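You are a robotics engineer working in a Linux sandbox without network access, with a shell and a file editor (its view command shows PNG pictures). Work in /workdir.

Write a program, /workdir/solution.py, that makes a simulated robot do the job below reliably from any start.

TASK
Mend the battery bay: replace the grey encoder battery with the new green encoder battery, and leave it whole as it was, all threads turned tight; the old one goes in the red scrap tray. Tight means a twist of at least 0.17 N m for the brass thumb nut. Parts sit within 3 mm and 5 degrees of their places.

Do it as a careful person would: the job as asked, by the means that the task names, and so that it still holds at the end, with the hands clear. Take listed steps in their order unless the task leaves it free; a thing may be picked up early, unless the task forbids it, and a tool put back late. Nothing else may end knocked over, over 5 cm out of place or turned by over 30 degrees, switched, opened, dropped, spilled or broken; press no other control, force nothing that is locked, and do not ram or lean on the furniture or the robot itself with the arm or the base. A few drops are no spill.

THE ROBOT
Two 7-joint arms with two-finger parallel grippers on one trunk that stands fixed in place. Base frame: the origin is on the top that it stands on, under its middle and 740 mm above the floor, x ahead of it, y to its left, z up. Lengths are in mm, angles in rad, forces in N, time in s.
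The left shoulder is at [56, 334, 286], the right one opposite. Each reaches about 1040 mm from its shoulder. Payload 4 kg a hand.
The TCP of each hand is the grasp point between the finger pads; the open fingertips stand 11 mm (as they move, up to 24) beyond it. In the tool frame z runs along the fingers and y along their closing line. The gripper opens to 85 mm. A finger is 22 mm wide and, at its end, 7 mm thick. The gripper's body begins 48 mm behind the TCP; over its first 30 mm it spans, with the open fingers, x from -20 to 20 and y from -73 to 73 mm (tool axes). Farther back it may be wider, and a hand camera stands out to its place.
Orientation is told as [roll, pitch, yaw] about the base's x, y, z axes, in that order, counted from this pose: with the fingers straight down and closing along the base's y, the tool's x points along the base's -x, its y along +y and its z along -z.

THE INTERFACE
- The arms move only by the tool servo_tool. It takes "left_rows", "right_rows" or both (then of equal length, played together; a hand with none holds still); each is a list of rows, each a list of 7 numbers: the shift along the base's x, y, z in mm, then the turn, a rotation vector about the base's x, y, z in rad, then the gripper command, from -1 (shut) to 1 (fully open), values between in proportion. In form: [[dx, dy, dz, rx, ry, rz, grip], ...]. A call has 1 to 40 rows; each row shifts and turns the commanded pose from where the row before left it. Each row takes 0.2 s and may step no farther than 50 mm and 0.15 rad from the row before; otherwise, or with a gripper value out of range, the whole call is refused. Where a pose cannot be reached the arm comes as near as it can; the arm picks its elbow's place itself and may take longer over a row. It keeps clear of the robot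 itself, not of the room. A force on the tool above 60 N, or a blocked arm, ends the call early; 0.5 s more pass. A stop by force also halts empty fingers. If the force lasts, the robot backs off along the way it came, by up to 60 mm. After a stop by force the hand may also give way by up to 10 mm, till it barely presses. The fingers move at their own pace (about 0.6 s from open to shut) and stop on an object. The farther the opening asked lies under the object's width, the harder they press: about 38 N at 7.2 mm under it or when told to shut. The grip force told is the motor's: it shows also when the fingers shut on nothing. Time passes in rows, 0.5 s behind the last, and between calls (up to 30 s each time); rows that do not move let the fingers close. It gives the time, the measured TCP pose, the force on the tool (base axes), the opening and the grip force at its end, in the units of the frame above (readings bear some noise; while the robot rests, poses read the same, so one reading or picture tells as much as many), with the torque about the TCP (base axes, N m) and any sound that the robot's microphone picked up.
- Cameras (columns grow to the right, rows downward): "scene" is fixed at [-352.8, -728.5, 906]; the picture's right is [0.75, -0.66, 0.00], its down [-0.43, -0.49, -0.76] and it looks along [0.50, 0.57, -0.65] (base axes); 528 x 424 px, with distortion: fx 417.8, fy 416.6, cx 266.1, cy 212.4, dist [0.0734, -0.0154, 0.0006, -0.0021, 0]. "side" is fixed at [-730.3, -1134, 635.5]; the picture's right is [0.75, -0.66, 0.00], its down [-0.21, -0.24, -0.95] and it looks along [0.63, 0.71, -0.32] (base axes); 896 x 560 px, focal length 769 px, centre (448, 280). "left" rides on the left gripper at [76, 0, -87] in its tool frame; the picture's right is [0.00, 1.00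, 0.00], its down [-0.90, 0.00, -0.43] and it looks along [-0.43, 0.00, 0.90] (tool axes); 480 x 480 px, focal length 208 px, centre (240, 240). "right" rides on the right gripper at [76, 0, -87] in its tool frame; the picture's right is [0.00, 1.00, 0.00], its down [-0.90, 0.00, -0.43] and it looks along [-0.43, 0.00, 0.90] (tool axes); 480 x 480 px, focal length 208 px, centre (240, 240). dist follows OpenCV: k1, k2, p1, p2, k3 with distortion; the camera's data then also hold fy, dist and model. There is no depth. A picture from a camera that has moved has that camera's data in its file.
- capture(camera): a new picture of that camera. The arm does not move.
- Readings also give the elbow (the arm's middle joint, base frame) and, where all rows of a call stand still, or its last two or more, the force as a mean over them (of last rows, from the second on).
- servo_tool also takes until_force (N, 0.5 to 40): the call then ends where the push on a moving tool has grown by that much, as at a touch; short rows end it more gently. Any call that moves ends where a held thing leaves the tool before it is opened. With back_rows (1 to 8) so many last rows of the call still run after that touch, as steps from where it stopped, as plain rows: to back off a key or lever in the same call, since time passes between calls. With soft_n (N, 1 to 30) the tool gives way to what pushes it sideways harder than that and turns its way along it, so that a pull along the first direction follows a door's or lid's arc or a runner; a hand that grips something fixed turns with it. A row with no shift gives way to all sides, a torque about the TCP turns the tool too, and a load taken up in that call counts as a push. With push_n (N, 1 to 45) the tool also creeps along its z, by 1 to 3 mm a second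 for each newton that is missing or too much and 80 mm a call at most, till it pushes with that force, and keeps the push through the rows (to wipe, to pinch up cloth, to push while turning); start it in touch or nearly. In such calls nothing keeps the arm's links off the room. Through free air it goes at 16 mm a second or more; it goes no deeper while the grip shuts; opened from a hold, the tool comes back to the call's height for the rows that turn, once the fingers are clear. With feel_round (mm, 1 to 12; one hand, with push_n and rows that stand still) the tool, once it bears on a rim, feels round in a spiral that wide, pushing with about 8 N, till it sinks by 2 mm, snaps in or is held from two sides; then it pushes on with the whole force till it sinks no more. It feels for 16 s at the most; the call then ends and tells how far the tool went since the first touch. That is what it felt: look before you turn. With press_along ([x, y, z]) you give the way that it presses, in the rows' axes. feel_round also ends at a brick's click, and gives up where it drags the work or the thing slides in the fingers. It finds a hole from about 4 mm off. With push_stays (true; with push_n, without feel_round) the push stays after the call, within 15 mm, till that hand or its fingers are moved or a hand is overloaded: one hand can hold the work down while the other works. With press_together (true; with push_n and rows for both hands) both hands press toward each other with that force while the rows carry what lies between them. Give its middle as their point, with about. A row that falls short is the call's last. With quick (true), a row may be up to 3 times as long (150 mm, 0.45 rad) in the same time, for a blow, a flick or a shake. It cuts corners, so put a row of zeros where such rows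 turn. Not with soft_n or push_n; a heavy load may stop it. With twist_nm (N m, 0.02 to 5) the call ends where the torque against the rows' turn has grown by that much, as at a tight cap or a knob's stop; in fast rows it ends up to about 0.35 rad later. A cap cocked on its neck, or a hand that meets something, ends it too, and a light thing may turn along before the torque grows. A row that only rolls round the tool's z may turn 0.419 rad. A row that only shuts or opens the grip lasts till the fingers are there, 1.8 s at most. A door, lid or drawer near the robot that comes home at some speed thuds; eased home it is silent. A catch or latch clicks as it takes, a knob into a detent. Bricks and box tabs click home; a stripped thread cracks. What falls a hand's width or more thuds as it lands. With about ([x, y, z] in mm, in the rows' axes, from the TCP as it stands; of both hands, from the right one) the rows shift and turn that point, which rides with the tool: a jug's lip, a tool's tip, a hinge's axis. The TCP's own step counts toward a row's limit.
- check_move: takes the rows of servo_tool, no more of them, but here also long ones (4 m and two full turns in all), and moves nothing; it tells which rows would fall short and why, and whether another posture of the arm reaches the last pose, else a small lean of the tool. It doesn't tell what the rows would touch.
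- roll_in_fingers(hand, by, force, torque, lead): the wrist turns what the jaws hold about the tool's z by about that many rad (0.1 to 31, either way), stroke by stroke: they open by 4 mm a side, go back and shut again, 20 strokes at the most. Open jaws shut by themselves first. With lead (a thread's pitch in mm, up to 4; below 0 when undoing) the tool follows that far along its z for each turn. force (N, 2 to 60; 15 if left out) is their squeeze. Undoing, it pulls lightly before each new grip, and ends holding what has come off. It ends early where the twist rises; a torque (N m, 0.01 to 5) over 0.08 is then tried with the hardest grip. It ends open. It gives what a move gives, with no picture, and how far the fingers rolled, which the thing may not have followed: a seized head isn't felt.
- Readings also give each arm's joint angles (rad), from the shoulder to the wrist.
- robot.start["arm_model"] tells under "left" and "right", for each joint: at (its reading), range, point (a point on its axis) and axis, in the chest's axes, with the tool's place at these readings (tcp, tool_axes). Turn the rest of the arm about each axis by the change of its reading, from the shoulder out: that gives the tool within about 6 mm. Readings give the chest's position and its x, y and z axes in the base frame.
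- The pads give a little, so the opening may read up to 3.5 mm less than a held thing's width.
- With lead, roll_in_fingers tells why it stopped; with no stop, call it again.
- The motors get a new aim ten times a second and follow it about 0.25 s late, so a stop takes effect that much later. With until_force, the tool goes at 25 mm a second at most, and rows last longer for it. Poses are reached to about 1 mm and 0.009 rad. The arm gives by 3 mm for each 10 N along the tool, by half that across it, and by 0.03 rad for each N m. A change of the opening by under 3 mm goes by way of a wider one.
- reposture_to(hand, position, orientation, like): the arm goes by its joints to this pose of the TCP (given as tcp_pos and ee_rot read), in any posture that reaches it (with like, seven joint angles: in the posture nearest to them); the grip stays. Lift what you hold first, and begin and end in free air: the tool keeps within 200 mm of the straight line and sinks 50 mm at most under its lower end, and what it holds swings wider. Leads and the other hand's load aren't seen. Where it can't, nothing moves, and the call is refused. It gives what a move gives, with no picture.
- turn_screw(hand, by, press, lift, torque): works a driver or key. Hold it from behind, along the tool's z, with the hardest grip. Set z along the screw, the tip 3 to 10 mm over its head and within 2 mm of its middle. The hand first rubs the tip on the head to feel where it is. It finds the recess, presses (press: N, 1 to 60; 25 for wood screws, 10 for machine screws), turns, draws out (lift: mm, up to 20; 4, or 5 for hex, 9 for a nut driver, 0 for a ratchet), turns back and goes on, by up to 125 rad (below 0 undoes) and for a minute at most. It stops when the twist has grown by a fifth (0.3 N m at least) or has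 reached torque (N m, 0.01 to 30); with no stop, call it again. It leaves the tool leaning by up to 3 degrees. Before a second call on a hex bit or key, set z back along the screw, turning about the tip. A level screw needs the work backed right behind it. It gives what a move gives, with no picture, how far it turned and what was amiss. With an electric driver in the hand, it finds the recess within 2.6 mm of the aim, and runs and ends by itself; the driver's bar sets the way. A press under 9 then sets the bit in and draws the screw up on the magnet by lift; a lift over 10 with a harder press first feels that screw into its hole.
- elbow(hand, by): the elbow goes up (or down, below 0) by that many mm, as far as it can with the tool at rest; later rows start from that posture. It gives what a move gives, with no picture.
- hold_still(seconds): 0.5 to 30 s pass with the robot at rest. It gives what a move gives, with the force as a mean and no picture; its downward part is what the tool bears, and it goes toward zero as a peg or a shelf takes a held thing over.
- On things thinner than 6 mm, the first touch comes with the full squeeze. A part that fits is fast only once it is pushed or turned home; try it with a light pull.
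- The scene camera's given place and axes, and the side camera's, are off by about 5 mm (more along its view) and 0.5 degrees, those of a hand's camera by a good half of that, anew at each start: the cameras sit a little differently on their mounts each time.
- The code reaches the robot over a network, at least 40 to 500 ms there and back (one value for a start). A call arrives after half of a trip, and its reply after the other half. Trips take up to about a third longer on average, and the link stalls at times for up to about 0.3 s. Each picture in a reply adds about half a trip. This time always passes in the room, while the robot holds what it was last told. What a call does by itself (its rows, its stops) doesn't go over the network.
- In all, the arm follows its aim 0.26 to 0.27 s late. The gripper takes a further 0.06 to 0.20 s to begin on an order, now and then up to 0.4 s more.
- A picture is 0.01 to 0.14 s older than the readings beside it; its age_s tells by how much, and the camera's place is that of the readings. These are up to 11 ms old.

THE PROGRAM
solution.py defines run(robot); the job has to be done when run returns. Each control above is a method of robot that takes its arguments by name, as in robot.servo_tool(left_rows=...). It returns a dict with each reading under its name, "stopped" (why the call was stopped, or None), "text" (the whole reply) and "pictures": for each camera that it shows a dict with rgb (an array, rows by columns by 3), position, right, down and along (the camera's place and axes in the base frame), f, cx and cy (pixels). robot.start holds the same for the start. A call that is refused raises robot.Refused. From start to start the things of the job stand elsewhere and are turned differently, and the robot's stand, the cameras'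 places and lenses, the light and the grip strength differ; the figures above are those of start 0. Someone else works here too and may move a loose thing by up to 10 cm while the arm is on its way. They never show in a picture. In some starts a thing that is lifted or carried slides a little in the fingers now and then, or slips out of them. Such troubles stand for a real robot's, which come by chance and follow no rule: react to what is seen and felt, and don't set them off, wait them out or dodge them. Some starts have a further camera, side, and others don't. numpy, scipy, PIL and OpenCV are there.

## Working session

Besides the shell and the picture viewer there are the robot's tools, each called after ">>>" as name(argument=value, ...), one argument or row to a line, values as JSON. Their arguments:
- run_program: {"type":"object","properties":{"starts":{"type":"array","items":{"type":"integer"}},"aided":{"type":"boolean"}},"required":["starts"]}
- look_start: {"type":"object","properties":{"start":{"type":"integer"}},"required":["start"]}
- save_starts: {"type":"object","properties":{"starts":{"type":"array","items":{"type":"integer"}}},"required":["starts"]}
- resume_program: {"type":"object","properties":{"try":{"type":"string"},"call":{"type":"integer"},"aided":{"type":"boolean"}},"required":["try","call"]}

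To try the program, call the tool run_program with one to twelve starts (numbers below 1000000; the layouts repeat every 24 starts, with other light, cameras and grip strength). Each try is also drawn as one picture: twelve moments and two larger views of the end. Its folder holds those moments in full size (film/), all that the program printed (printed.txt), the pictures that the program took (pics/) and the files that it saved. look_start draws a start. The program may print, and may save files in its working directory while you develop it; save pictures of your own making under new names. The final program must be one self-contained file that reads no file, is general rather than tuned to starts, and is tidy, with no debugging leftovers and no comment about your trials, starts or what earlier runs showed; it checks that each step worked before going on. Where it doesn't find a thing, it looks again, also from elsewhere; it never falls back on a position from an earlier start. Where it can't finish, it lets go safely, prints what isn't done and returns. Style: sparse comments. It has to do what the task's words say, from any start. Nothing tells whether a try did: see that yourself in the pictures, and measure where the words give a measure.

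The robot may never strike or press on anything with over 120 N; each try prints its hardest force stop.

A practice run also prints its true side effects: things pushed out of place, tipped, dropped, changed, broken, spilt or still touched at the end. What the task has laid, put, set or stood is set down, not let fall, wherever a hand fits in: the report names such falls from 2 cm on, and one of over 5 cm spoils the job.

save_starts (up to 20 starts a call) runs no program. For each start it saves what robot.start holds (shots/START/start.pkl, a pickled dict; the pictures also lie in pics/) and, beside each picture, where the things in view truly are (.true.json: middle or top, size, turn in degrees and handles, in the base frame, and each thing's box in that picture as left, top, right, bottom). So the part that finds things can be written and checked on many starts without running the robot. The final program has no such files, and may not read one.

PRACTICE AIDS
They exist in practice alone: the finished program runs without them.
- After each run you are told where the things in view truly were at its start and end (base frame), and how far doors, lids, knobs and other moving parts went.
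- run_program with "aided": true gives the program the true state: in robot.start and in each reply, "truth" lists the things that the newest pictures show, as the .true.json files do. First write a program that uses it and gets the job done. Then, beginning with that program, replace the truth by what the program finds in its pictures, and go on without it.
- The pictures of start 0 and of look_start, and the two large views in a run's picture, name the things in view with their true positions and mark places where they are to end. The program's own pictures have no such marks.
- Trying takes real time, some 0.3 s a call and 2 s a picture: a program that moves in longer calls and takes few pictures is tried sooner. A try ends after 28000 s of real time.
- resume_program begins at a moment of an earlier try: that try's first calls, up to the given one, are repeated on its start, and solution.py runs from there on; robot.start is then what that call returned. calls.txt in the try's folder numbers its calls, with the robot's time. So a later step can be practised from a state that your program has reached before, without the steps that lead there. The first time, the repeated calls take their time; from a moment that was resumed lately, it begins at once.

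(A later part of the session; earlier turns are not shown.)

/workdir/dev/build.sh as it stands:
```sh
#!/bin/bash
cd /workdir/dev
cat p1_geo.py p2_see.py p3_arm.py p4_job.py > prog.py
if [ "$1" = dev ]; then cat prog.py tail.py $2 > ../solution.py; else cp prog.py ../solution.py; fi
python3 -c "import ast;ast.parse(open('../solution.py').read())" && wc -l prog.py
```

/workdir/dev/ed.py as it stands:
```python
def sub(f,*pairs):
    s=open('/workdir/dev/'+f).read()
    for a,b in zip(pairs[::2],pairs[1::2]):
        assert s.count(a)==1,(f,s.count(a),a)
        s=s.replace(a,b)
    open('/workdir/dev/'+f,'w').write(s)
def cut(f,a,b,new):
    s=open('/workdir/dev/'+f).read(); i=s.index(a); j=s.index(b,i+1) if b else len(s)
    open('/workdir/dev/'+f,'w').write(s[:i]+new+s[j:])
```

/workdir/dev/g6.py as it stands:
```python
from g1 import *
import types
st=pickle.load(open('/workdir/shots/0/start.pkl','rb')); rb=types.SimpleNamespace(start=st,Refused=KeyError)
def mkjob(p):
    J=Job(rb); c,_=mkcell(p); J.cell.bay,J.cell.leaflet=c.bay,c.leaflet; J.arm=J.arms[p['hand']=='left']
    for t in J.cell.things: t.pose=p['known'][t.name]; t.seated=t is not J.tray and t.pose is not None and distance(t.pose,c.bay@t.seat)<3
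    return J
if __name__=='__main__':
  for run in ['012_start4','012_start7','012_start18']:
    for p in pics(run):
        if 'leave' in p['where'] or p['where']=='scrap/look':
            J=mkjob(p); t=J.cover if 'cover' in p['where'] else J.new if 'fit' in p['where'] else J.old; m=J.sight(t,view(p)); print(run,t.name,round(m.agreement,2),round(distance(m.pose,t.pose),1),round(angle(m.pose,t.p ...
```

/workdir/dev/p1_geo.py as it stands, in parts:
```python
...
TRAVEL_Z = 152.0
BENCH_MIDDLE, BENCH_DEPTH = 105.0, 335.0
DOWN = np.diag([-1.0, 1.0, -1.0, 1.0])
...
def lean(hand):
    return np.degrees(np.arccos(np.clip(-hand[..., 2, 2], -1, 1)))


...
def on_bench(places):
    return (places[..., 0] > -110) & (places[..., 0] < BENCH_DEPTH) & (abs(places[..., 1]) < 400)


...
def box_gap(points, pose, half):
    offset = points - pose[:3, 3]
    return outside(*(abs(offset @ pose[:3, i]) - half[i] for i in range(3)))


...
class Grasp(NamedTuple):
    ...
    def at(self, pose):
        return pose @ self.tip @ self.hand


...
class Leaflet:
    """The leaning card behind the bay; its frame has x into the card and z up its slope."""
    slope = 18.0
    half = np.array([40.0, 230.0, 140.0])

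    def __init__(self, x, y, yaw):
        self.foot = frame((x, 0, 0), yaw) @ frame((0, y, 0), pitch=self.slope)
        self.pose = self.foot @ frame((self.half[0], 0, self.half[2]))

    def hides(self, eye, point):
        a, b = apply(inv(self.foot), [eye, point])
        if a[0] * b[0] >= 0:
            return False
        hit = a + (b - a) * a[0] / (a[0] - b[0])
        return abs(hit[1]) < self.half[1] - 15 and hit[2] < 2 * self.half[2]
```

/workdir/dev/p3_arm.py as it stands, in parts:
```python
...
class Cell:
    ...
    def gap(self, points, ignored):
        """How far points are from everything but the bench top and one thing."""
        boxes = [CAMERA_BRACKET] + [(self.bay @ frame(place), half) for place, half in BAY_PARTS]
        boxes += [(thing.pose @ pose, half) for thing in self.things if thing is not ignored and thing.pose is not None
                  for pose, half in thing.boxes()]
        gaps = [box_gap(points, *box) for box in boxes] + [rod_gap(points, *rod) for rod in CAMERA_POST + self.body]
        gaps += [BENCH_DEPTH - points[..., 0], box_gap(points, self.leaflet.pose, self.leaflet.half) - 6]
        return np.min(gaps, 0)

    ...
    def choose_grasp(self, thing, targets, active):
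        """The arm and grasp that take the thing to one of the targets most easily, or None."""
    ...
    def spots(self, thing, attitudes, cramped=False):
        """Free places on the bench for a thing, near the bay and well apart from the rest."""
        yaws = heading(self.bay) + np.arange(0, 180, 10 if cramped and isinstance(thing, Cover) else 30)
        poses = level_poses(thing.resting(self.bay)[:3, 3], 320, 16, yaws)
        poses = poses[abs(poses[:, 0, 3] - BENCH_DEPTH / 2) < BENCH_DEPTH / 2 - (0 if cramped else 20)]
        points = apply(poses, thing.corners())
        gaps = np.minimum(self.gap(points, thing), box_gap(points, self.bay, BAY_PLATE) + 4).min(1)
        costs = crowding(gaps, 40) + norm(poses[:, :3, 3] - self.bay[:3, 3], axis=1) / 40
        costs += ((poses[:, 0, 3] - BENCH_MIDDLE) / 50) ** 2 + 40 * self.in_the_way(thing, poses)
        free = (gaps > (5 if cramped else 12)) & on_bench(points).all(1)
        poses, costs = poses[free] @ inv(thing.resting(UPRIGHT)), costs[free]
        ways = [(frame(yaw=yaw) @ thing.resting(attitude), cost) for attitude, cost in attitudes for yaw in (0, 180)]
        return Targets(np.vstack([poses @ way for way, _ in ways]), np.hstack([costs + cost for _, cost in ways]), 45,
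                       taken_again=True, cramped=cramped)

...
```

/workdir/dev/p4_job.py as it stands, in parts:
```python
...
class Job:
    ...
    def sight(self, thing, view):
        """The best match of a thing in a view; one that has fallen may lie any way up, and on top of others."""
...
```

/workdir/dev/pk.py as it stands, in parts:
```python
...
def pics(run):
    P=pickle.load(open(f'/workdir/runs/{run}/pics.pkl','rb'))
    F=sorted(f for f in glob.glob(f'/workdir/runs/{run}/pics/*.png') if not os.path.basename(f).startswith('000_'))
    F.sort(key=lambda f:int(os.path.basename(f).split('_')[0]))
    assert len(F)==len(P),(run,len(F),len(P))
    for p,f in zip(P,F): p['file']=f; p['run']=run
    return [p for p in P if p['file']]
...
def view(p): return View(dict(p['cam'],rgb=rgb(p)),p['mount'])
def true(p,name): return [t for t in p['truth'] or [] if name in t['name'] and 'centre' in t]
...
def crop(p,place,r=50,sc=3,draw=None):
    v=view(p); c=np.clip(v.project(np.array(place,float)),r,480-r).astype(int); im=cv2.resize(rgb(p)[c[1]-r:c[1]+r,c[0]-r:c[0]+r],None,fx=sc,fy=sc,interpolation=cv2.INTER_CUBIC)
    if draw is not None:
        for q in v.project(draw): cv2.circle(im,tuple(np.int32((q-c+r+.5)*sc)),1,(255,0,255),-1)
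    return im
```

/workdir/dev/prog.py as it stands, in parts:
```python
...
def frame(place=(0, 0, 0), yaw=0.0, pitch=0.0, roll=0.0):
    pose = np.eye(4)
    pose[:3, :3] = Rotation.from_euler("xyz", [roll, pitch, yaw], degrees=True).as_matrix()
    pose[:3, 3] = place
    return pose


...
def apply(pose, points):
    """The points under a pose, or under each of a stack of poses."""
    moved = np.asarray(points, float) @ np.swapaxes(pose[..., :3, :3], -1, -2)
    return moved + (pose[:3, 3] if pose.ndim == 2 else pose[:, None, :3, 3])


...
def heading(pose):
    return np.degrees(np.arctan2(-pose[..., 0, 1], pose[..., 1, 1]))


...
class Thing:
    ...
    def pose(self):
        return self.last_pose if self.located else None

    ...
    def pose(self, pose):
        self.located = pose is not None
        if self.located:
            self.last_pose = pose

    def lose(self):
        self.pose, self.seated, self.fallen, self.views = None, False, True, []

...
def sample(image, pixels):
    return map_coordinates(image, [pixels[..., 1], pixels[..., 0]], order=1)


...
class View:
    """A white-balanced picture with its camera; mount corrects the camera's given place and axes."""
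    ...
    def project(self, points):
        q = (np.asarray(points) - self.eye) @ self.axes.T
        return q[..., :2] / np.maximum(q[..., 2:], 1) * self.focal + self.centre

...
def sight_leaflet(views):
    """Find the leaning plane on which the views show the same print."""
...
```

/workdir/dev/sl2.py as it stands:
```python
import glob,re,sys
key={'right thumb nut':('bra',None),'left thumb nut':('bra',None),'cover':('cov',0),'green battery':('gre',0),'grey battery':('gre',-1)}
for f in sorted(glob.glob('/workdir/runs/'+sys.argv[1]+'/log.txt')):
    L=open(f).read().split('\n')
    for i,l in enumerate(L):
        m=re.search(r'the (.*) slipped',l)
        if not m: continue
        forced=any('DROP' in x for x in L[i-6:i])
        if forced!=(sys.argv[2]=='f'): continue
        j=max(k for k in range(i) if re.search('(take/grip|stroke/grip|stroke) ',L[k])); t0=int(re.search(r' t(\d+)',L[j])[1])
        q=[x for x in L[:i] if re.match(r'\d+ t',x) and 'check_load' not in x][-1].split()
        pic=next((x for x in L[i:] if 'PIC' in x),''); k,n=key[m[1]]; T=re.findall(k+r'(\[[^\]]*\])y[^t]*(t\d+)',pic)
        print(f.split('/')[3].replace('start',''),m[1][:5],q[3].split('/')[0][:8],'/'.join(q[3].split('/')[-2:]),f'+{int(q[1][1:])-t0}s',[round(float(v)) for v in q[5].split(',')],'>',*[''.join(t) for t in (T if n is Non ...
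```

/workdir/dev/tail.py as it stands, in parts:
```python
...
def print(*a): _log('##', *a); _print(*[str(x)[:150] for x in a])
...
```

>>> run_program(
  starts=[70,71,72,73,74,75,76,77,78,79,80,81],
  aided=true,
)

```text
start 70: the program ran to its end; ended at 488 s after 189 calls; force stops 0; side effects: none; picture: runs/034_start70/film.png
truly, at the start (base frame, mm): battery cover middle [115.0, 0.0, 87.0], turned -90.0 degrees; green encoder battery middle [47.0, -142.0, 13.0], turned -120.0 degrees; brass thumb nut middle [115.0, 56.0, 90.0], turned -90.0 degrees; brass thumb nut middle [115.0, -56.0, 90.0], turned -90.0 degrees; grey encoder battery middle [115.0, 0.0, 63.0], turned -90.0 degrees; red scrap tray top [75.0, 189.0, 4.0], turned -64.0 degrees; gripper leaflet middle [214.0, -690.0, 133.0], turned -90.0 degrees; carton leaflet middle [234.0, 910.0, 133.0], turned -90.0 degrees; red tape gun middle [-86.0, 644.0, 29.0], turned 10.0 degrees
truly, at the end (base frame, mm): battery cover middle [115.0, 0.0, 87.0], turned -90.0 degrees; green encoder battery middle [47.0, -142.0, 13.0], turned -120.0 degrees; brass thumb nut middle [186.0, -13.0, 8.0], turned 93.0 degrees; brass thumb nut middle [197.0, -288.0, 8.0], turned 94.0 degrees; grey encoder battery middle [115.0, 0.0, 63.0], turned -90.0 degrees; red scrap tray top [75.0, 189.0, 4.0], turned -64.0 degrees; gripper leaflet middle [214.0, -690.0, 133.0], turned -90.0 degrees; carton leaflet middle [234.0, 910.0, 133.0], turned -90.0 degrees; red tape gun middle [-86.0, 644.0, 29.0], turned 10.0 degrees
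Setback: the left thumb nut slipped out of the fingers
Stopped: there is no room to handle the left thumb nut. Not done: take off the left thumb nut; take off the cover; put the grey battery in the scrap t

start 71: the program ran to its end; ended at 1056 s after 468 calls; force stops 0; side effects: none; picture: runs/034_start71/film.png
truly, at the start (base frame, mm): battery cover middle [115.0, 0.0, 87.0], turned -90.0 degrees; green encoder battery middle [83.0, -149.0, 13.0], turned -110.0 degrees; brass thumb nut middle [115.0, 56.0, 90.0], turned -90.0 degrees; brass thumb nut middle [115.0, -56.0, 90.0], turned -90.0 degrees; grey encoder battery middle [115.0, 0.0, 63.0], turned -90.0 degrees; red scrap tray top [70.0, 162.0, 4.0], turned -84.0 degrees; gripper leaflet middle [214.0, -690.0, 133.0], turned -90.0 degrees; carton leaflet middle [234.0, 910.0, 133.0], turned -90.0 degrees; red tape gun middle [-86.0, 644.0, 29.0], turned 10.0 degrees
truly, at the end (base frame, mm): battery cover middle [115.0, 0.0, 86.0], turned -90.0 degrees; green encoder battery middle [115.0, 0.0, 63.0], turned -90.0 degrees; brass thumb nut middle [115.0, 56.0, 90.0], turned 152.0 degrees; brass thumb nut middle [115.0, -56.0, 90.0], turned -35.0 degrees; grey encoder battery middle [69.0, 162.0, 17.0], turned -84.0 degrees; red scrap tray top [70.0, 162.0, 4.0], turned -84.0 degrees; gripper leaflet middle [214.0, -690.0, 133.0], turned -90.0 degrees; carton leaflet middle [234.0, 910.0, 133.0], turned -90.0 degrees; red tape gun middle [-86.0, 644.0, 29.0], turned 10.0 degrees
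The battery bay is mended.

start 72: the program ran to its end; ended at 1196 s after 559 calls; force stops 0; side effects: none; picture: runs/034_start72/film.png
truly, at the start (base frame, mm): battery cover middle [115.0, 0.0, 87.0], turned -90.0 degrees; green encoder battery middle [43.0, -235.0, 13.0], turned -67.0 degrees; brass thumb nut middle [115.0, 56.0, 90.0], turned -90.0 degrees; brass thumb nut middle [115.0, -56.0, 90.0], turned -90.0 degrees; grey encoder battery middle [115.0, 0.0, 63.0], turned -90.0 degrees; red scrap tray top [44.0, 165.0, 4.0], turned -109.0 degrees; gripper leaflet middle [214.0, -690.0, 133.0], turned -90.0 degrees; carton leaflet middle [234.0, 910.0, 133.0], turned -90.0 degrees; red tape gun middle [-86.0, 644.0, 29.0], turned 10.0 degrees
truly, at the end (base frame, mm): battery cover middle [115.0, 1.0, 86.0], turned -90.0 degrees; green encoder battery middle [115.0, 0.0, 63.0], turned -90.0 degrees; brass thumb nut middle [115.0, -56.0, 90.0], turned 73.0 degrees; brass thumb nut middle [115.0, 56.0, 90.0], turned -26.0 degrees; grey encoder battery middle [45.0, 165.0, 17.0], turned -79.0 degrees; red scrap tray top [44.0, 165.0, 4.0], turned -109.0 degrees; gripper leaflet middle [214.0, -690.0, 133.0], turned -90.0 degrees; carton leaflet middle [234.0, 910.0, 133.0], turned -90.0 degrees; red tape gun middle [-86.0, 644.0, 29.0], turned 10.0 degrees
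Setback: the right thumb nut is not where it was
Setback: the right thumb nut is not where it was
Setback: the right thumb nut is not where it was
Setback: the right thumb nut is not where it was
Setback: the left thumb nut is not where it was
The battery bay is mended.

start 73: the program ran to its end; ended at 1554 s after 665 calls; force stops 0; side effects: none; picture: runs/034_start73/film.png
truly, at the start (base frame, mm): battery cover middle [115.0, 0.0, 87.0], turned -90.0 degrees; green encoder battery middle [7.0, -244.0, 13.0], turned -95.0 degrees; brass thumb nut middle [115.0, 56.0, 90.0], turned -90.0 degrees; brass thumb nut middle [115.0, -56.0, 90.0], turned -90.0 degrees; grey encoder battery middle [115.0, 0.0, 63.0], turned -90.0 degrees; red scrap tray top [47.0, 183.0, 4.0], turned -103.0 degrees; gripper leaflet middle [214.0, -690.0, 133.0], turned -90.0 degrees; carton leaflet middle [234.0, 910.0, 133.0], turned -90.0 degrees; red tape gun middle [-86.0, 644.0, 29.0], turned 10.0 degrees
truly, at the end (base frame, mm): battery cover middle [115.0, 1.0, 87.0], turned -90.0 degrees; green encoder battery middle [115.0, 0.0, 63.0], turned -90.0 degrees; brass thumb nut middle [338.0, -306.0, 12.0], turned 171.0 degrees; brass thumb nut middle [115.0, -56.0, 90.0], turned -23.0 degrees; grey encoder battery middle [45.0, 180.0, 17.0], turned -164.0 degrees; red scrap tray top [47.0, 183.0, 4.0], turned -103.0 degrees; gripper leaflet middle [214.0, -690.0, 133.0], turned -90.0 degrees; carton leaflet middle [234.0, 910.0, 133.0], turned -90.0 degrees; red tape gun middle [-86.0, 644.0, 29.0], turned 10.0 degrees
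Setback: the left thumb nut slipped out of the fingers
Setback: the grey battery slipped out of the fingers
Setback: the cover slipped out of the fingers
Setback: the left thumb nut slipped out of the fingers
Setback: the left thumb nut is not where it was
Stopped: the left thumb nut is nowhere to be seen. Not done: refit and tighten the left thumb nut; check the scrap tray.

start 74: the program ran to its end; ended at 1106 s after 515 calls; force stops 0; side effects: none; picture: runs/034_start74/film.png
truly, at the start (base frame, mm): battery cover middle [115.0, 0.0, 87.0], turned -90.0 degrees; green encoder battery middle [51.0, -114.0, 13.0], turned 137.0 degrees; brass thumb nut middle [115.0, 56.0, 90.0], turned -90.0 degrees; brass thumb nut middle [115.0, -56.0, 90.0], turned -90.0 degrees; grey encoder battery middle [115.0, 0.0, 63.0], turned -90.0 degrees; red scrap tray top [102.0, 207.0, 4.0], turned -85.0 degrees; gripper leaflet middle [214.0, -690.0, 133.0], turned -90.0 degrees; carton leaflet middle [234.0, 910.0, 133.0], turned -90.0 degrees; red tape gun middle [-86.0, 644.0, 29.0], turned 10.0 degrees
truly, at the end (base frame, mm): battery cover middle [115.0, 0.0, 86.0], turned -90.0 degrees; green encoder battery middle [115.0, 0.0, 63.0], turned -90.0 degrees; brass thumb nut middle [115.0, 56.0, 90.0], turned -100.0 degrees; brass thumb nut middle [115.0, -56.0, 90.0], turned -52.0 degrees; grey encoder battery middle [101.0, 209.0, 17.0], turned -115.0 degrees; red scrap tray top [102.0, 207.0, 4.0], turned -85.0 degrees; gripper leaflet middle [214.0, -690.0, 133.0], turned -90.0 degrees; carton leaflet middle [234.0, 910.0, 133.0], turned -90.0 degrees; red tape gun middle [-86.0, 644.0, 29.0], turned 10.0 degrees
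Setback: the right thumb nut is not where it was
The battery bay is mended.

start 75: the program ran to its end; ended at 1243 s after 526 calls; force stops 0; side effects: none; picture: runs/034_start75/film.png
truly, at the start (base frame, mm): battery cover middle [115.0, 0.0, 87.0], turned -90.0 degrees; green encoder battery middle [78.0, -121.0, 13.0], turned -112.0 degrees; brass thumb nut middle [115.0, 56.0, 90.0], turned -90.0 degrees; brass thumb nut middle [115.0, -56.0, 90.0], turned -90.0 degrees; grey encoder battery middle [115.0, 0.0, 63.0], turned -90.0 degrees; red scrap tray top [11.0, 173.0, 4.0], turned -103.0 degrees; gripper leaflet middle [214.0, -690.0, 133.0], turned -90.0 degrees; carton leaflet middle [234.0, 910.0, 133.0], turned -90.0 degrees; red tape gun middle [-86.0, 644.0, 29.0], turned 10.0 degrees
truly, at the end (base frame, mm): battery cover middle [115.0, 0.0, 86.0], turned -91.0 degrees; green encoder battery middle [115.0, 0.0, 63.0], turned -91.0 degrees; brass thumb nut middle [115.0, 56.0, 90.0], turned 177.0 degrees; brass thumb nut middle [115.0, -56.0, 90.0], turned 132.0 degrees; grey encoder battery middle [15.0, 171.0, 17.0], turned -103.0 degrees; red scrap tray top [11.0, 173.0, 4.0], turned -103.0 degrees; gripper leaflet middle [214.0, -690.0, 133.0], turned -90.0 degrees; carton leaflet middle [234.0, 910.0, 133.0], turned -90.0 degrees; red tape gun middle [-86.0, 644.0, 29.0], turned 10.0 degrees
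Setback: the cover slipped out of the fingers
The battery bay is mended.

start 76: the program ran to its end; ended at 1176 s after 499 calls; force stops 0; side effects: none; picture: runs/034_start76/film.png
truly, at the start (base frame, mm): battery cover middle [115.0, 0.0, 87.0], turned -90.0 degrees; green encoder battery middle [88.0, -133.0, 13.0], turned 97.0 degrees; brass thumb nut middle [115.0, 56.0, 90.0], turned -90.0 degrees; brass thumb nut middle [115.0, -56.0, 90.0], turned -90.0 degrees; grey encoder battery middle [115.0, 0.0, 63.0], turned -90.0 degrees; red scrap tray top [37.0, 196.0, 4.0], turned -75.0 degrees; gripper leaflet middle [214.0, -690.0, 133.0], turned -90.0 degrees; carton leaflet middle [234.0, 910.0, 133.0], turned -90.0 degrees; red tape gun middle [-86.0, 644.0, 29.0], turned 10.0 degrees
truly, at the end (base frame, mm): battery cover middle [114.0, 0.0, 86.0], turned -90.0 degrees; green encoder battery middle [115.0, 0.0, 63.0], turned -90.0 degrees; brass thumb nut middle [115.0, 56.0, 90.0], turned 158.0 degrees; brass thumb nut middle [115.0, -56.0, 90.0], turned 155.0 degrees; grey encoder battery middle [37.0, 196.0, 17.0], turned -45.0 degrees; red scrap tray top [37.0, 196.0, 4.0], turned -75.0 degrees; gripper leaflet middle [214.0, -690.0, 133.0], turned -90.0 degrees; carton leaflet middle [234.0, 910.0, 133.0], turned -90.0 degrees; red tape gun middle [-86.0, 644.0, 29.0], turned 10.0 degrees
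The battery bay is mended.

start 77: the program ran to its end; ended at 1126 s after 518 calls; force stops 0; side effects: none; picture: runs/034_start77/film.png
truly, at the start (base frame, mm): battery cover middle [165.0, 0.0, 87.0], turned -90.0 degrees; green encoder battery middle [52.0, -230.0, 13.0], turned 96.0 degrees; brass thumb nut middle [165.0, 56.0, 90.0], turned -90.0 degrees; brass thumb nut middle [165.0, -56.0, 90.0], turned -90.0 degrees; grey encoder battery middle [165.0, 0.0, 63.0], turned -90.0 degrees; red scrap tray top [153.0, 198.0, 4.0], turned -74.0 degrees; battery leaflet middle [311.0, -79.0, 128.0], turned -91.0 degrees; red tape gun middle [-36.0, 644.0, 29.0], turned 10.0 degrees; carton leaflet middle [284.0, 910.0, 133.0], turned -90.0 degrees
truly, at the end (base frame, mm): battery cover middle [165.0, 0.0, 86.0], turned -90.0 degrees; green encoder battery middle [165.0, 0.0, 63.0], turned -90.0 degrees; brass thumb nut middle [165.0, 56.0, 90.0], turned -1.0 degrees; brass thumb nut middle [165.0, -56.0, 90.0], turned -24.0 degrees; grey encoder battery middle [155.0, 200.0, 17.0], turned -105.0 degrees; red scrap tray top [153.0, 198.0, 4.0], turned -74.0 degrees; gripper leaflet middle [263.0, -690.0, 133.0], turned -90.0 degrees; carton leaflet middle [284.0, 910.0, 133.0], turned -90.0 degrees; red tape gun middle [-36.0, 644.0, 29.0], turned 10.0 degrees; brown carton back top flap middle [4.0, 870.0, 11.0], turned to 0.0 degrees (shut 90.0, open 0.0); jaw sensor middle [55.0, -540.0, 14.0], turned -90.0 degrees
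truly, parts that move: brown carton back top flap turns from 90 (shut) to 0 (open) degrees: 0 at the start, 0 to 0 on the way, 0 at the end
Setback: the green battery slipped out of the fingers
The battery bay is mended.

start 78: the program ran to its end; ended at 1066 s after 483 calls; force stops 0; side effects: none; picture: runs/034_start78/film.png
truly, at the start (base frame, mm): battery cover middle [115.0, 0.0, 87.0], turned -90.0 degrees; green encoder battery middle [155.0, -125.0, 13.0], turned 76.0 degrees; brass thumb nut middle [115.0, 56.0, 90.0], turned -90.0 degrees; brass thumb nut middle [115.0, -56.0, 90.0], turned -90.0 degrees; grey encoder battery middle [115.0, 0.0, 63.0], turned -90.0 degrees; red scrap tray top [21.0, 170.0, 4.0], turned -118.0 degrees; gripper leaflet middle [214.0, -690.0, 133.0], turned -90.0 degrees; carton leaflet middle [234.0, 910.0, 133.0], turned -90.0 degrees; red tape gun middle [-86.0, 644.0, 29.0], turned 10.0 degrees
truly, at the end (base frame, mm): battery cover middle [116.0, 0.0, 86.0], turned -90.0 degrees; brass thumb nut middle [115.0, 56.0, 90.0], turned -23.0 degrees; brass thumb nut middle [115.0, -56.0, 90.0], turned 40.0 degrees; grey encoder battery middle [20.0, 171.0, 17.0], turned -87.0 degrees; red scrap tray top [21.0, 170.0, 4.0], turned -118.0 degrees; gripper leaflet middle [214.0, -690.0, 133.0], turned -90.0 degrees; carton leaflet middle [234.0, 910.0, 133.0], turned -90.0 degrees; red tape gun middle [-86.0, 644.0, 29.0], turned 10.0 degrees
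The battery bay is mended.

start 79: the program ran to its end; ended at 1247 s after 508 calls; force stops 0; side effects: none; picture: runs/034_start79/film.png
truly, at the start (base frame, mm): battery cover middle [115.0, 0.0, 87.0], turned -90.0 degrees; green encoder battery middle [43.0, -249.0, 13.0], turned 6.0 degrees; brass thumb nut middle [115.0, 56.0, 90.0], turned -90.0 degrees; brass thumb nut middle [115.0, -56.0, 90.0], turned -90.0 degrees; grey encoder battery middle [115.0, 0.0, 63.0], turned -90.0 degrees; red scrap tray top [59.0, 185.0, 4.0], turned -129.0 degrees; gripper leaflet middle [214.0, -690.0, 133.0], turned -90.0 degrees; carton leaflet middle [234.0, 910.0, 133.0], turned -90.0 degrees; red tape gun middle [-86.0, 644.0, 29.0], turned 10.0 degrees
truly, at the end (base frame, mm): battery cover middle [115.0, 1.0, 86.0], turned -90.0 degrees; green encoder battery middle [115.0, 0.0, 63.0], turned -90.0 degrees; brass thumb nut middle [115.0, 56.0, 90.0], turned -16.0 degrees; brass thumb nut middle [115.0, -56.0, 90.0], turned -27.0 degrees; grey encoder battery middle [58.0, 187.0, 17.0], turned -130.0 degrees; red scrap tray top [59.0, 185.0, 4.0], turned -129.0 degrees; gripper leaflet middle [214.0, -690.0, 133.0], turned -90.0 degrees; carton leaflet middle [234.0, 910.0, 133.0], turned -90.0 degrees; red tape gun middle [-86.0, 644.0, 29.0], turned 10.0 degrees
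The battery bay is mended.

start 80: the program ran to its end; ended at 1212 s after 484 calls; force stops 0; side effects: none; picture: runs/034_start80/film.png
truly, at the start (base frame, mm): battery cover middle [115.0, 0.0, 87.0], turned -90.0 degrees; green encoder battery middle [77.0, -146.0, 13.0], turned 113.0 degrees; brass thumb nut middle [115.0, 56.0, 90.0], turned -90.0 degrees; brass thumb nut middle [115.0, -56.0, 90.0], turned -90.0 degrees; grey encoder battery middle [115.0, 0.0, 63.0], turned -90.0 degrees; red scrap tray top [43.0, 182.0, 4.0], turned -66.0 degrees; gripper leaflet middle [214.0, -690.0, 133.0], turned -90.0 degrees; carton leaflet middle [234.0, 910.0, 133.0], turned -90.0 degrees; red tape gun middle [-86.0, 644.0, 29.0], turned 10.0 degrees
truly, at the end (base frame, mm): battery cover middle [114.0, 0.0, 86.0], turned -90.0 degrees; green encoder battery middle [115.0, 0.0, 63.0], turned -90.0 degrees; brass thumb nut middle [115.0, 56.0, 90.0], turned -22.0 degrees; brass thumb nut middle [115.0, -56.0, 90.0], turned -22.0 degrees; grey encoder battery middle [42.0, 179.0, 17.0], turned -97.0 degrees; red scrap tray top [43.0, 182.0, 4.0], turned -66.0 degrees; gripper leaflet middle [214.0, -690.0, 133.0], turned -90.0 degrees; carton leaflet middle [234.0, 910.0, 133.0], turned -90.0 degrees; red tape gun middle [-86.0, 644.0, 29.0], turned 10.0 degrees
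The battery bay is mended.

start 81: the program ran to its end; ended at 1329 s after 566 calls; force stops 0; side effects: none; picture: runs/034_start81/film.png
truly, at the start (base frame, mm): battery cover middle [115.0, 0.0, 87.0], turned -90.0 degrees; green encoder battery middle [-1.0, -202.0, 13.0], turned -115.0 degrees; brass thumb nut middle [115.0, 56.0, 90.0], turned -90.0 degrees; brass thumb nut middle [115.0, -56.0, 90.0], turned -90.0 degrees; grey encoder battery middle [115.0, 0.0, 63.0], turned -90.0 degrees; red scrap tray top [74.0, 189.0, 4.0], turned -65.0 degrees; gripper leaflet middle [214.0, -690.0, 133.0], turned -90.0 degrees; carton leaflet middle [234.0, 910.0, 133.0], turned -90.0 degrees; red tape gun middle [-86.0, 644.0, 29.0], turned 10.0 degrees
truly, at the end (base frame, mm): battery cover middle [115.0, 0.0, 86.0], turned -90.0 degrees; green encoder battery middle [115.0, 0.0, 63.0], turned -90.0 degrees; brass thumb nut middle [115.0, 56.0, 90.0], turned 119.0 degrees; brass thumb nut middle [115.0, -56.0, 90.0], turned -66.0 degrees; grey encoder battery middle [73.0, 191.0, 17.0], turned -35.0 degrees; red scrap tray top [74.0, 189.0, 4.0], turned -65.0 degrees; gripper leaflet middle [214.0, -690.0, 133.0], turned -90.0 degrees; carton leaflet middle [234.0, 910.0, 133.0], turned -90.0 degrees; red tape gun middle [-86.0, 644.0, 29.0], turned 10.0 degrees
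Setback: the green battery slipped out of the fingers
Setback: the cover did not go in and needs a new grip
Setback: the right thumb nut is not where it was
The battery bay is mended.
```

```bash
cd /workdir/dev; export OMP_NUM_THREADS=1; python3 sl2.py '034*' n; cat > c5.py <<'E'
from g6 import *
CS=[('034_start70',(186,-13,8)),('034_start73',(338,-306,12)),('031_start14',(42,-50,8)),('027_start19',(-8,-55,8)),('031_start16',(185,-9,12)),('031_start3',(53,-272,12)),('031_start22',(17,-298,8)),('031_start5',(52,-291,8)),('027_start7',(111,-381,12)),('033_start7',(178,-116,11))]
def case(run,c):
    P=pics(run); c=np.array(c,float); P=[p for p in P if p['leaflet'] is not None and any('centre' in t and norm(t['centre']-c)<8 for t in p['truth'])]
    p=P[-1]; t=[t for t in p['truth'] if 'centre' in t and norm(t['centre']-c)<8][0]; J=mkjob(p)
    n=min(J.nuts,key=lambda n:0 if n.pose is None else norm(n.pose[:3,3]-c)); known=n.pose
    return P,J,n,known,t
if __name__=='__main__':
  I=[]
  for run,c in CS:
    P,J,n,known,t=case(run,c); c=np.array(c,float); best=None; J.cell.things=[]
    for p in P:
        v=view(p); px=v.project(c)-v.centre
        if px[1]<10 and abs(px).max()<225:
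            rays=c+np.linspace(.08,.9,20)[:,None]*(v.eye-c); s=min(J.cell.gap(rays,None).min(),8)*30-norm(v.eye-c)
            if best is None or s>best[0]: best=s,p
    L=[x for p in pics(run) for x in p['truth'] if x['name']=='battery leaflet'][-1]
    print(run,t['centre'],t['yaw'],t['tilt'],known is not None and (known[:3,3].round(),known[2,:3].round(1)),'leaf',L['centre'][:2],L['yaw'],J.cell.leaflet.foot[:2,3].round(),round(heading(J.cell.leaflet.foot)),'in leaf frame',apply(inv(J.cell.leaflet.foot),c).round())
    I.append(cv2.resize(crop(best[1],c,60,2),(240,240)))
  cv2.imwrite('/tmp/a.png',np.vstack([np.hstack(I[:5]),np.hstack(I[5:])])[:,:,::-1])
E
python3 c5.py
```

```text
034_70 left  remove_n glide/move +14s [129, -98, 151] > [186,-13,8]t0 [197,-288,8]t0
034_73 left  remove_n set_down/move +13s [180, -257, 64] > [230,-289,12]t90 [132,-209,8]t0
034_73 grey  scrap rise/move +5s [115, 1, 152] > [113,16,70]t0
034_73 cover fit_cove rise/move +4s [67, -145, 153] > [68,-143,10]t0
034_73 left  fit_nut travel/swing +7s [167, -192, 152] > [338,-306,12]t90 [115,-56,90]t0
034_75 cover fit_cove rise/move +3s [196, -274, 132] > [193,-272,10]t0
034_77 green fit_batt travel/swing +6s [24, -143, 151] > [22,-143,13]t0
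034_81 green fit_batt rise/move +3s [-3, -201, 143] > [-7,-206,13]t0
034_start70 [186.0, -13.0, 8.0] 93.0 0 False leaf [251.0, 13.0] -85.0 [188.   8.] 4 in leaf frame [ -6. -21.   6.]Traceback (most recent call last):
  File "/workdir/dev/c5.py", line 19, in <module>
    I.append(cv2.resize(crop(best[1],c,60,2),(240,240)))
                             ~~~~^^^
TypeError: 'NoneType' object is not subscriptable
```

View /tmp/a.png

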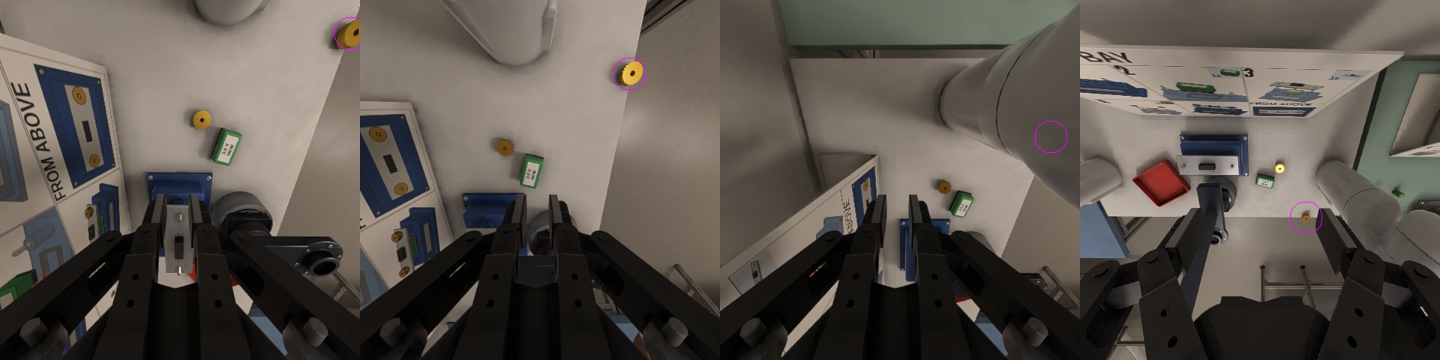

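```bash
cd /workdir/dev; export OMP_NUM_THREADS=1; sed -i 's/if px\[1\]<10 and abs(px).max()<225:/if abs(px).max()<235:/; s/-norm(v.eye-c)$/-norm(v.eye-c)-300*(px[1]>10)/' c5.py; python3 c5.py; awk '/slipped/{f=1} f' ../runs/034_start70/log.txt | grep -E "sight|##" | head -5;  tac ../runs/034_start73/log.txt | awk '{print} /slipped/{exit}' | tac | grep -E "sight|##" | grep -v "nut 0.0 "
```

```text
034_start70 [186.0, -13.0, 8.0] 93.0 0 False leaf [251.0, 13.0] -85.0 [188.   8.] 4 in leaf frame [ -6. -21.   6.]
034_start73 [338.0, -306.0, 12.0] 171.0 90 False leaf [271.0, 107.0] -90.0 [212.  82.] 0 in leaf frame [ 116. -388.   50.]
031_start14 [42.0, -50.0, 8.0] 30.0 0 False leaf [250.0, -24.0] -85.0 [187. -22.] 4 in leaf frame [-142.  -17.  -38.]
027_start19 [-8.0, -55.0, 8.0] 110.0 0 (array([ -8., -52.,   8.]), array([0., 0., 1.])) leaf [297.0, -69.0] -85.0 [232. -62.] 4 in leaf frame [-229.   26.  -66.]
031_start16 [185.0, -9.0, 12.0] 78.0 90 False leaf [248.0, 82.0] -85.0 [187.  72.] 4 in leaf frame [-11. -80.   9.]
031_start3 [53.0, -272.0, 12.0] 75.0 90 (array([  53., -271.,   12.]), array([-0.7,  0.7,  0. ])) leaf [233.0, 127.0] -88.0 [175.  84.] 1 in leaf frame [-125. -354.  -28.]
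031_start22 [17.0, -298.0, 8.0] 29.0 0 False leaf [248.0, 13.0] -85.0 [187.   2.] 4 in leaf frame [-184. -287.  -51.]
031_start5 [52.0, -291.0, 8.0] -128.0 180 False leaf [311.0, -79.0] -91.0 [250. -68.] -2 in leaf frame [-185. -228.  -52.]
027_start7 [111.0, -381.0, 12.0] -89.0 90 False leaf [264.0, 88.0] -95.0 [202.  70.] -6 in leaf frame [ -45. -458.   -2.]
033_start7 [177.0, -113.0, 12.0] 4.0 90 (array([ 175., -112.,   12.]), array([-0.6, -0.8,  0. ])) leaf [268.0, 88.0] -94.0 [202.  70.] -5 in leaf frame [ -11. -187.    8.]
## Setback: the left thumb nut slipped out of the fingers
     sight left thumb nut 0.77 [187. -13.   8.] -90.0 up [0. 0. 1.] 0.5s
## Stopped: there is no room to handle the left thumb nut. Not done: take off the left thumb nut; take off the cover; put the grey battery in the scrap tray; fit the green battery; refit the cover; refit and tighten the right thumb nut; refit and tighten the left thumb nut; check the scrap tray.
## Setback: the left thumb nut slipped out of the fingers
     sight left thumb nut 0.68 [ 332.4 -305.9   12.5] 109.7 up [ 1.  -0.1  0. ] 2.5s
     sight left thumb nut 0.7 [ 332.8 -306.4   12.5] 113.3 up [ 1.  -0.1  0. ] 0.5s
## Setback: the left thumb nut is not where it was
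## Stopped: the left thumb nut is nowhere to be seen. Not done: refit and tighten the left thumb nut; check the scrap tray.
```

View /tmp/a.png

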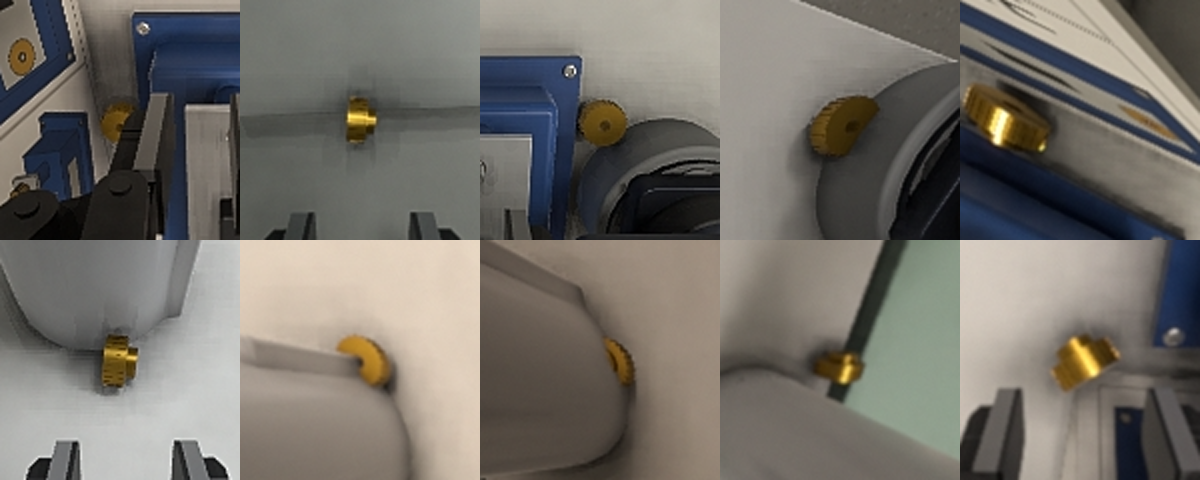

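```bash
cd /workdir/dev; export OMP_NUM_THREADS=1; cat > c6.py <<'E'
from g6 import *
for s in range(70,82):
    P=pics(f'034_start{s}'); S=[p for p in P if p['where']=='survey/look' and p['hand']=='left'][:-2]; last=[p for p in P if p['hand']=='left'][-1]
    views=[View(dict(p['cam'],rgb=rgb(p)),last['mount']) for p in S]; prints=[]
    for v in views:
        d=cv2.GaussianBlur(v.grey,(0,0),1.2)-cv2.GaussianBlur(v.grey,(0,0),5); d[int(v.centre[1])+15:]=0; prints.append(np.tanh(d/.06))
    F=last['leaflet']; L=[x for p in P for x in p['truth'] if x['name']=='battery leaflet'][0]
    grid=np.array([(0,y,z) for y in range(-200,201,3) for z in range(10,230,3)],float)
    def f(x):
        pts=apply(frame((F[0,3]+x[0],F[1,3],0),heading(F)+x[1],18+x[2]),grid); seen=[sample(i,v.project(pts)) for i,v in zip(prints,views)]
        return -sum(a*b for a,b in itertools.combinations(seen,2)).mean()
    r=minimize(f,np.zeros(3),method='Nelder-Mead',options=dict(initial_simplex=np.eye(4,3)*[4,1,-2]))
    T=inv(frame(L['centre'][:2]+[0],L['yaw']+90))
    print(s,L.get('size'),'est',apply(T,F[:3,3]).round()[:2],round(heading(F)-L['yaw']-90,1),'fit',apply(T,F[:3,3]+[r.x[0],0,0]).round()[0],round(heading(F)+r.x[1]-L['yaw']-90,1),'slope',round(18+r.x[2],1),round(f([0,0,0]),3),round(r.fun,3))
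E
python3 c6.py
```

```text
70 [420.0, 110.0, 256.0] est [-60.   0.] -1.0 fit -55.0 -0.4 slope 14.8 -0.574 -0.73
71 [420.0, 110.0, 256.0] est [-59.  -1.] -0.5 fit -56.0 0.1 slope 14.8 -0.575 -0.746
72 [420.0, 110.0, 256.0] est [-60.  -9.] 0.0 fit -56.0 0.4 slope 15.1 -0.561 -0.69
73 [420.0, 110.0, 256.0] est [-59. -25.] 0.0 fit -55.0 0.4 slope 14.9 -0.49 -0.622
74 [420.0, 110.0, 256.0] est [-62.   2.] 0.5 fit -57.0 0.0 slope 15.0 -0.479 -0.608
75 [420.0, 110.0, 256.0] est [-61. -55.] -1.5 fit -53.0 -0.5 slope 12.3 -0.325 -0.417
76 [420.0, 110.0, 256.0] est [-60.   3.] 0.0 fit -56.0 -0.5 slope 14.9 -0.526 -0.644
77 [420.0, 110.0, 256.0] est [-62.   6.] -0.5 fit -57.0 -1.0 slope 14.6 -0.413 -0.484
78 [420.0, 110.0, 256.0] est [-61.   2.] 0.5 fit -57.0 -0.3 slope 15.1 -0.562 -0.689
79 [420.0, 110.0, 256.0] est [-60. -24.] -1.0 fit -56.0 -0.1 slope 14.8 -0.524 -0.67
80 [420.0, 110.0, 256.0] est [-63.   2.] -1.5 fit -58.0 -1.7 slope 14.7 -0.477 -0.564
81 [420.0, 110.0, 256.0] est [-62.  -4.] -1.0 fit -58.0 -1.0 slope 15.2 -0.44 -0.548
```

```bash
cd /workdir/dev; export OMP_NUM_THREADS=1; python3 - <<'E'
from ed import *
sub('p1_geo.py','slope = 18.0','slope = 15.0',
 'BENCH_MIDDLE, BENCH_DEPTH = 105.0, 335.0','BENCH_MIDDLE, BENCH_REACH, BAY_TO_WALL = 105.0, 335.0, 233.0',
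 '(places[..., 0] < BENCH_DEPTH)','(places[..., 0] < 400)')
sub('p3_arm.py','''        gaps += [BENCH_DEPTH - points[..., 0], box_gap(points, self.leaflet.pose, self.leaflet.half) - 6]
''','''        gaps.append(self.bay[0, 3] + BAY_TO_WALL - points[..., 0])
        gaps.append(box_gap(points, self.leaflet.pose, self.leaflet.half) - 2)
''','''abs(poses[:, 0, 3] - BENCH_DEPTH / 2) < BENCH_DEPTH / 2''','''abs(poses[:, 0, 3] - BENCH_REACH / 2) < BENCH_REACH / 2''')
E
./build.sh dev; cat > c7.py <<'E'
from c5 import *
def releaf(J,run):
    P=pics(run); S=[p for p in P if p['where']=='survey/look' and p['hand']=='left'][:-2]; m=[p for p in P if p['hand']=='left'][-1]['mount']
    J.cell.leaflet=sight_leaflet([View(dict(p['cam'],rgb=rgb(p)),m) for p in S]); return [x for p in P for x in p['truth'] if x['name']=='battery leaflet'][0]
def full(run,c):
    P,J,n,known,t=case(run,c); releaf(J,run); n.fallen=True; n.seated=False; n.pose=None
    M=[]
    for p in P[:14]:
        n.pose=frame(c); n.views=[]; m=J.sight(n,view(p))
        if m.pose is not None and norm(m.pose[:3,3]-c)<12: M.append(m)
    m=max(M,key=lambda m:m.agreement) if M else None
    n.pose=m.pose if m else frame(c); return J,n,[round(m.agreement,2) for m in M]
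if __name__=='__main__':
  for s in range(70,82):
    J=Job(rb); L=releaf(J,f'034_start{s}'); F=J.cell.leaflet.foot; print(apply(inv(frame(L['centre'][:2]+[0],L['yaw']+90)),F[:3,3]).round()[:2],round(heading(F)-L['yaw']-90,1),end='; ')
  print(); D=[]
  for run,c in CS:
    J,n,ag=full(run,c); D.append((run,J.cell.leaflet,n.pose)); out='NONE'
    for cr,(i,A) in itertools.product((False,True),enumerate(n.layings)):
        p=J.cell.choose_grasp(n,J.cell.spots(n,A,cr),J.arm)
        if p: h=p[1].at(n.pose); out=f'{p[0].name} cr{cr} lay{i} h{heading(h):.0f} l{lean(h):.0f}'; break
    print(run,c,n.pose[:3,3].round(),n.pose[:3,2].round(1),*ag,out,flush=True)
  pickle.dump(D,open('/tmp/cs.pkl','wb'))
E
timeout 570 python3 c7.py
```

```text
1721 prog.py
[-56.  -0.] -0.5; [-56.  -1.] 0.0; [-56.  -9.] 0.5; [-56. -19.] 0.5; [-57.   4.] 0.0; [-56. -47.] -1.0; [-57.   5.] -0.5; [-58.   6.] -1.0; [-56.   0.] -0.5; [-56. -13.] 0.0; [-58.   2.] -1.5; [-57.   4.] -1.0; 
034_start70 (186, -13, 8) [187. -13.   8.] [0. 0. 1.] 0.77 left crTrue lay0 h-0 l0
034_start73 (338, -306, 12) [ 338. -306.    8.] [0. 0. 1.] 0.81 0.79 0.89 0.92 0.88 left crTrue lay0 h-0 l15
031_start14 (42, -50, 8) [ 41. -50.   8.] [0. 0. 1.] 0.97 NONE
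027_start19 (-8, -55, 8) [ -8. -52.   8.] [0. 0. 1.] 0.63 0.61 0.6 0.86 0.89 0.81 left crTrue lay0 h90 l15
031_start16 (185, -9, 12) [191. -15.  12.] [-0.2 -1.   0. ] 0.64 left crTrue lay2 h8 l0
031_start3 (53, -272, 12) [  55. -272.   12.] [ 1.  -0.3  0. ] 0.91 0.87 0.97 0.97 right crTrue lay2 h-108 l45
031_start22 (17, -298, 8) [  17. -296.    8.] [0. 0. 1.] 0.74 0.82 0.67 0.69 0.78 NONE
031_start5 (52, -291, 8) [  52. -291.    8.] [0. 0. 1.] NONE
027_start7 (111, -381, 12) [ 111. -378.   12.] [-1.  0.  0.] 0.8 NONE
033_start7 (178, -116, 11) [ 177. -114.    8.] [0. 0. 1.] 0.89 0.86 0.75 0.97 0.69 0.89 0.71 0.62 0.93 0.96 0.93 0.97 0.98 0.9 left crTrue lay0 h0 l0
```

```bash
cd /workdir/dev; export OMP_NUM_THREADS=1; cat > c8.py <<'E'
from c7 import *
for k in map(int,sys.argv[1:]):
    run,c=CS[k]; P,J,n,known,t=case(run,c); releaf(J,run); n.lose(); A=[p for p in pics(run) if p['n']>=P[0]['n']][:22]
    for p in A:
        m=J.sight(n,view(p)); v=view(p)
        if m.pose is not None: print(run,p['n'],p['where'].split('/')[-2],(v.project(np.array(c,float))-240).round(),round(norm(v.eye-c)),round(m.agreement,2),m.pose[:3,3].round(),m.pose[:3,2].round(1),[t['tilt'] for t in true(p,'thumb')])
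E
timeout 500 python3 c8.py 1 4
```

```text
034_start73 545 look_round [-196. -124.] 289 0.81 [ 334. -305.   12.] [-0.2 -1.   0. ] [90, 0]
034_start73 547 look_round [-132.  -79.] 318 0.79 [ 335. -306.   12.] [-0.2 -1.   0. ] [90, 0]
034_start73 556 look_round [-170.   86.] 509 0.89 [ 337. -307.    8.] [0. 0. 1.] [90, 0]
034_start73 572 look_round [ 120. -169.] 464 0.92 [ 338. -306.    8.] [0. 0. 1.] [90, 0]
034_start73 580 look_round [-174.   83.] 504 0.88 [ 338. -306.    8.] [0. 0. 1.] [90, 0]
034_start73 587 look_round [141. 176.] 668 0.63 [ 339. -311.    8.] [0. 0. 1.] [90, 0]
034_start73 607 confirm [ -2. -23.] 244 0.75 [ 335. -306.   12.] [-0.1 -1.   0. ] [90, 0]
034_start73 609 confirm [ 0. 19.] 173 0.53 [ 339. -309.    8.] [0. 0. 1.] [90, 0]
034_start73 611 look_round [  1. -23.] 246 0.74 [ 335. -306.   12.] [-0.2 -1.   0. ] [90, 0]
034_start73 616 look_round [-132.  -82.] 318 0.77 [ 335. -306.   12.] [-0.1 -1.   0. ] [90, 0]
031_start16 229 look_round [-222. -148.] 304 0.64 [191. -15.  12.] [-0.3 -1.   0. ] [90, 0]
```

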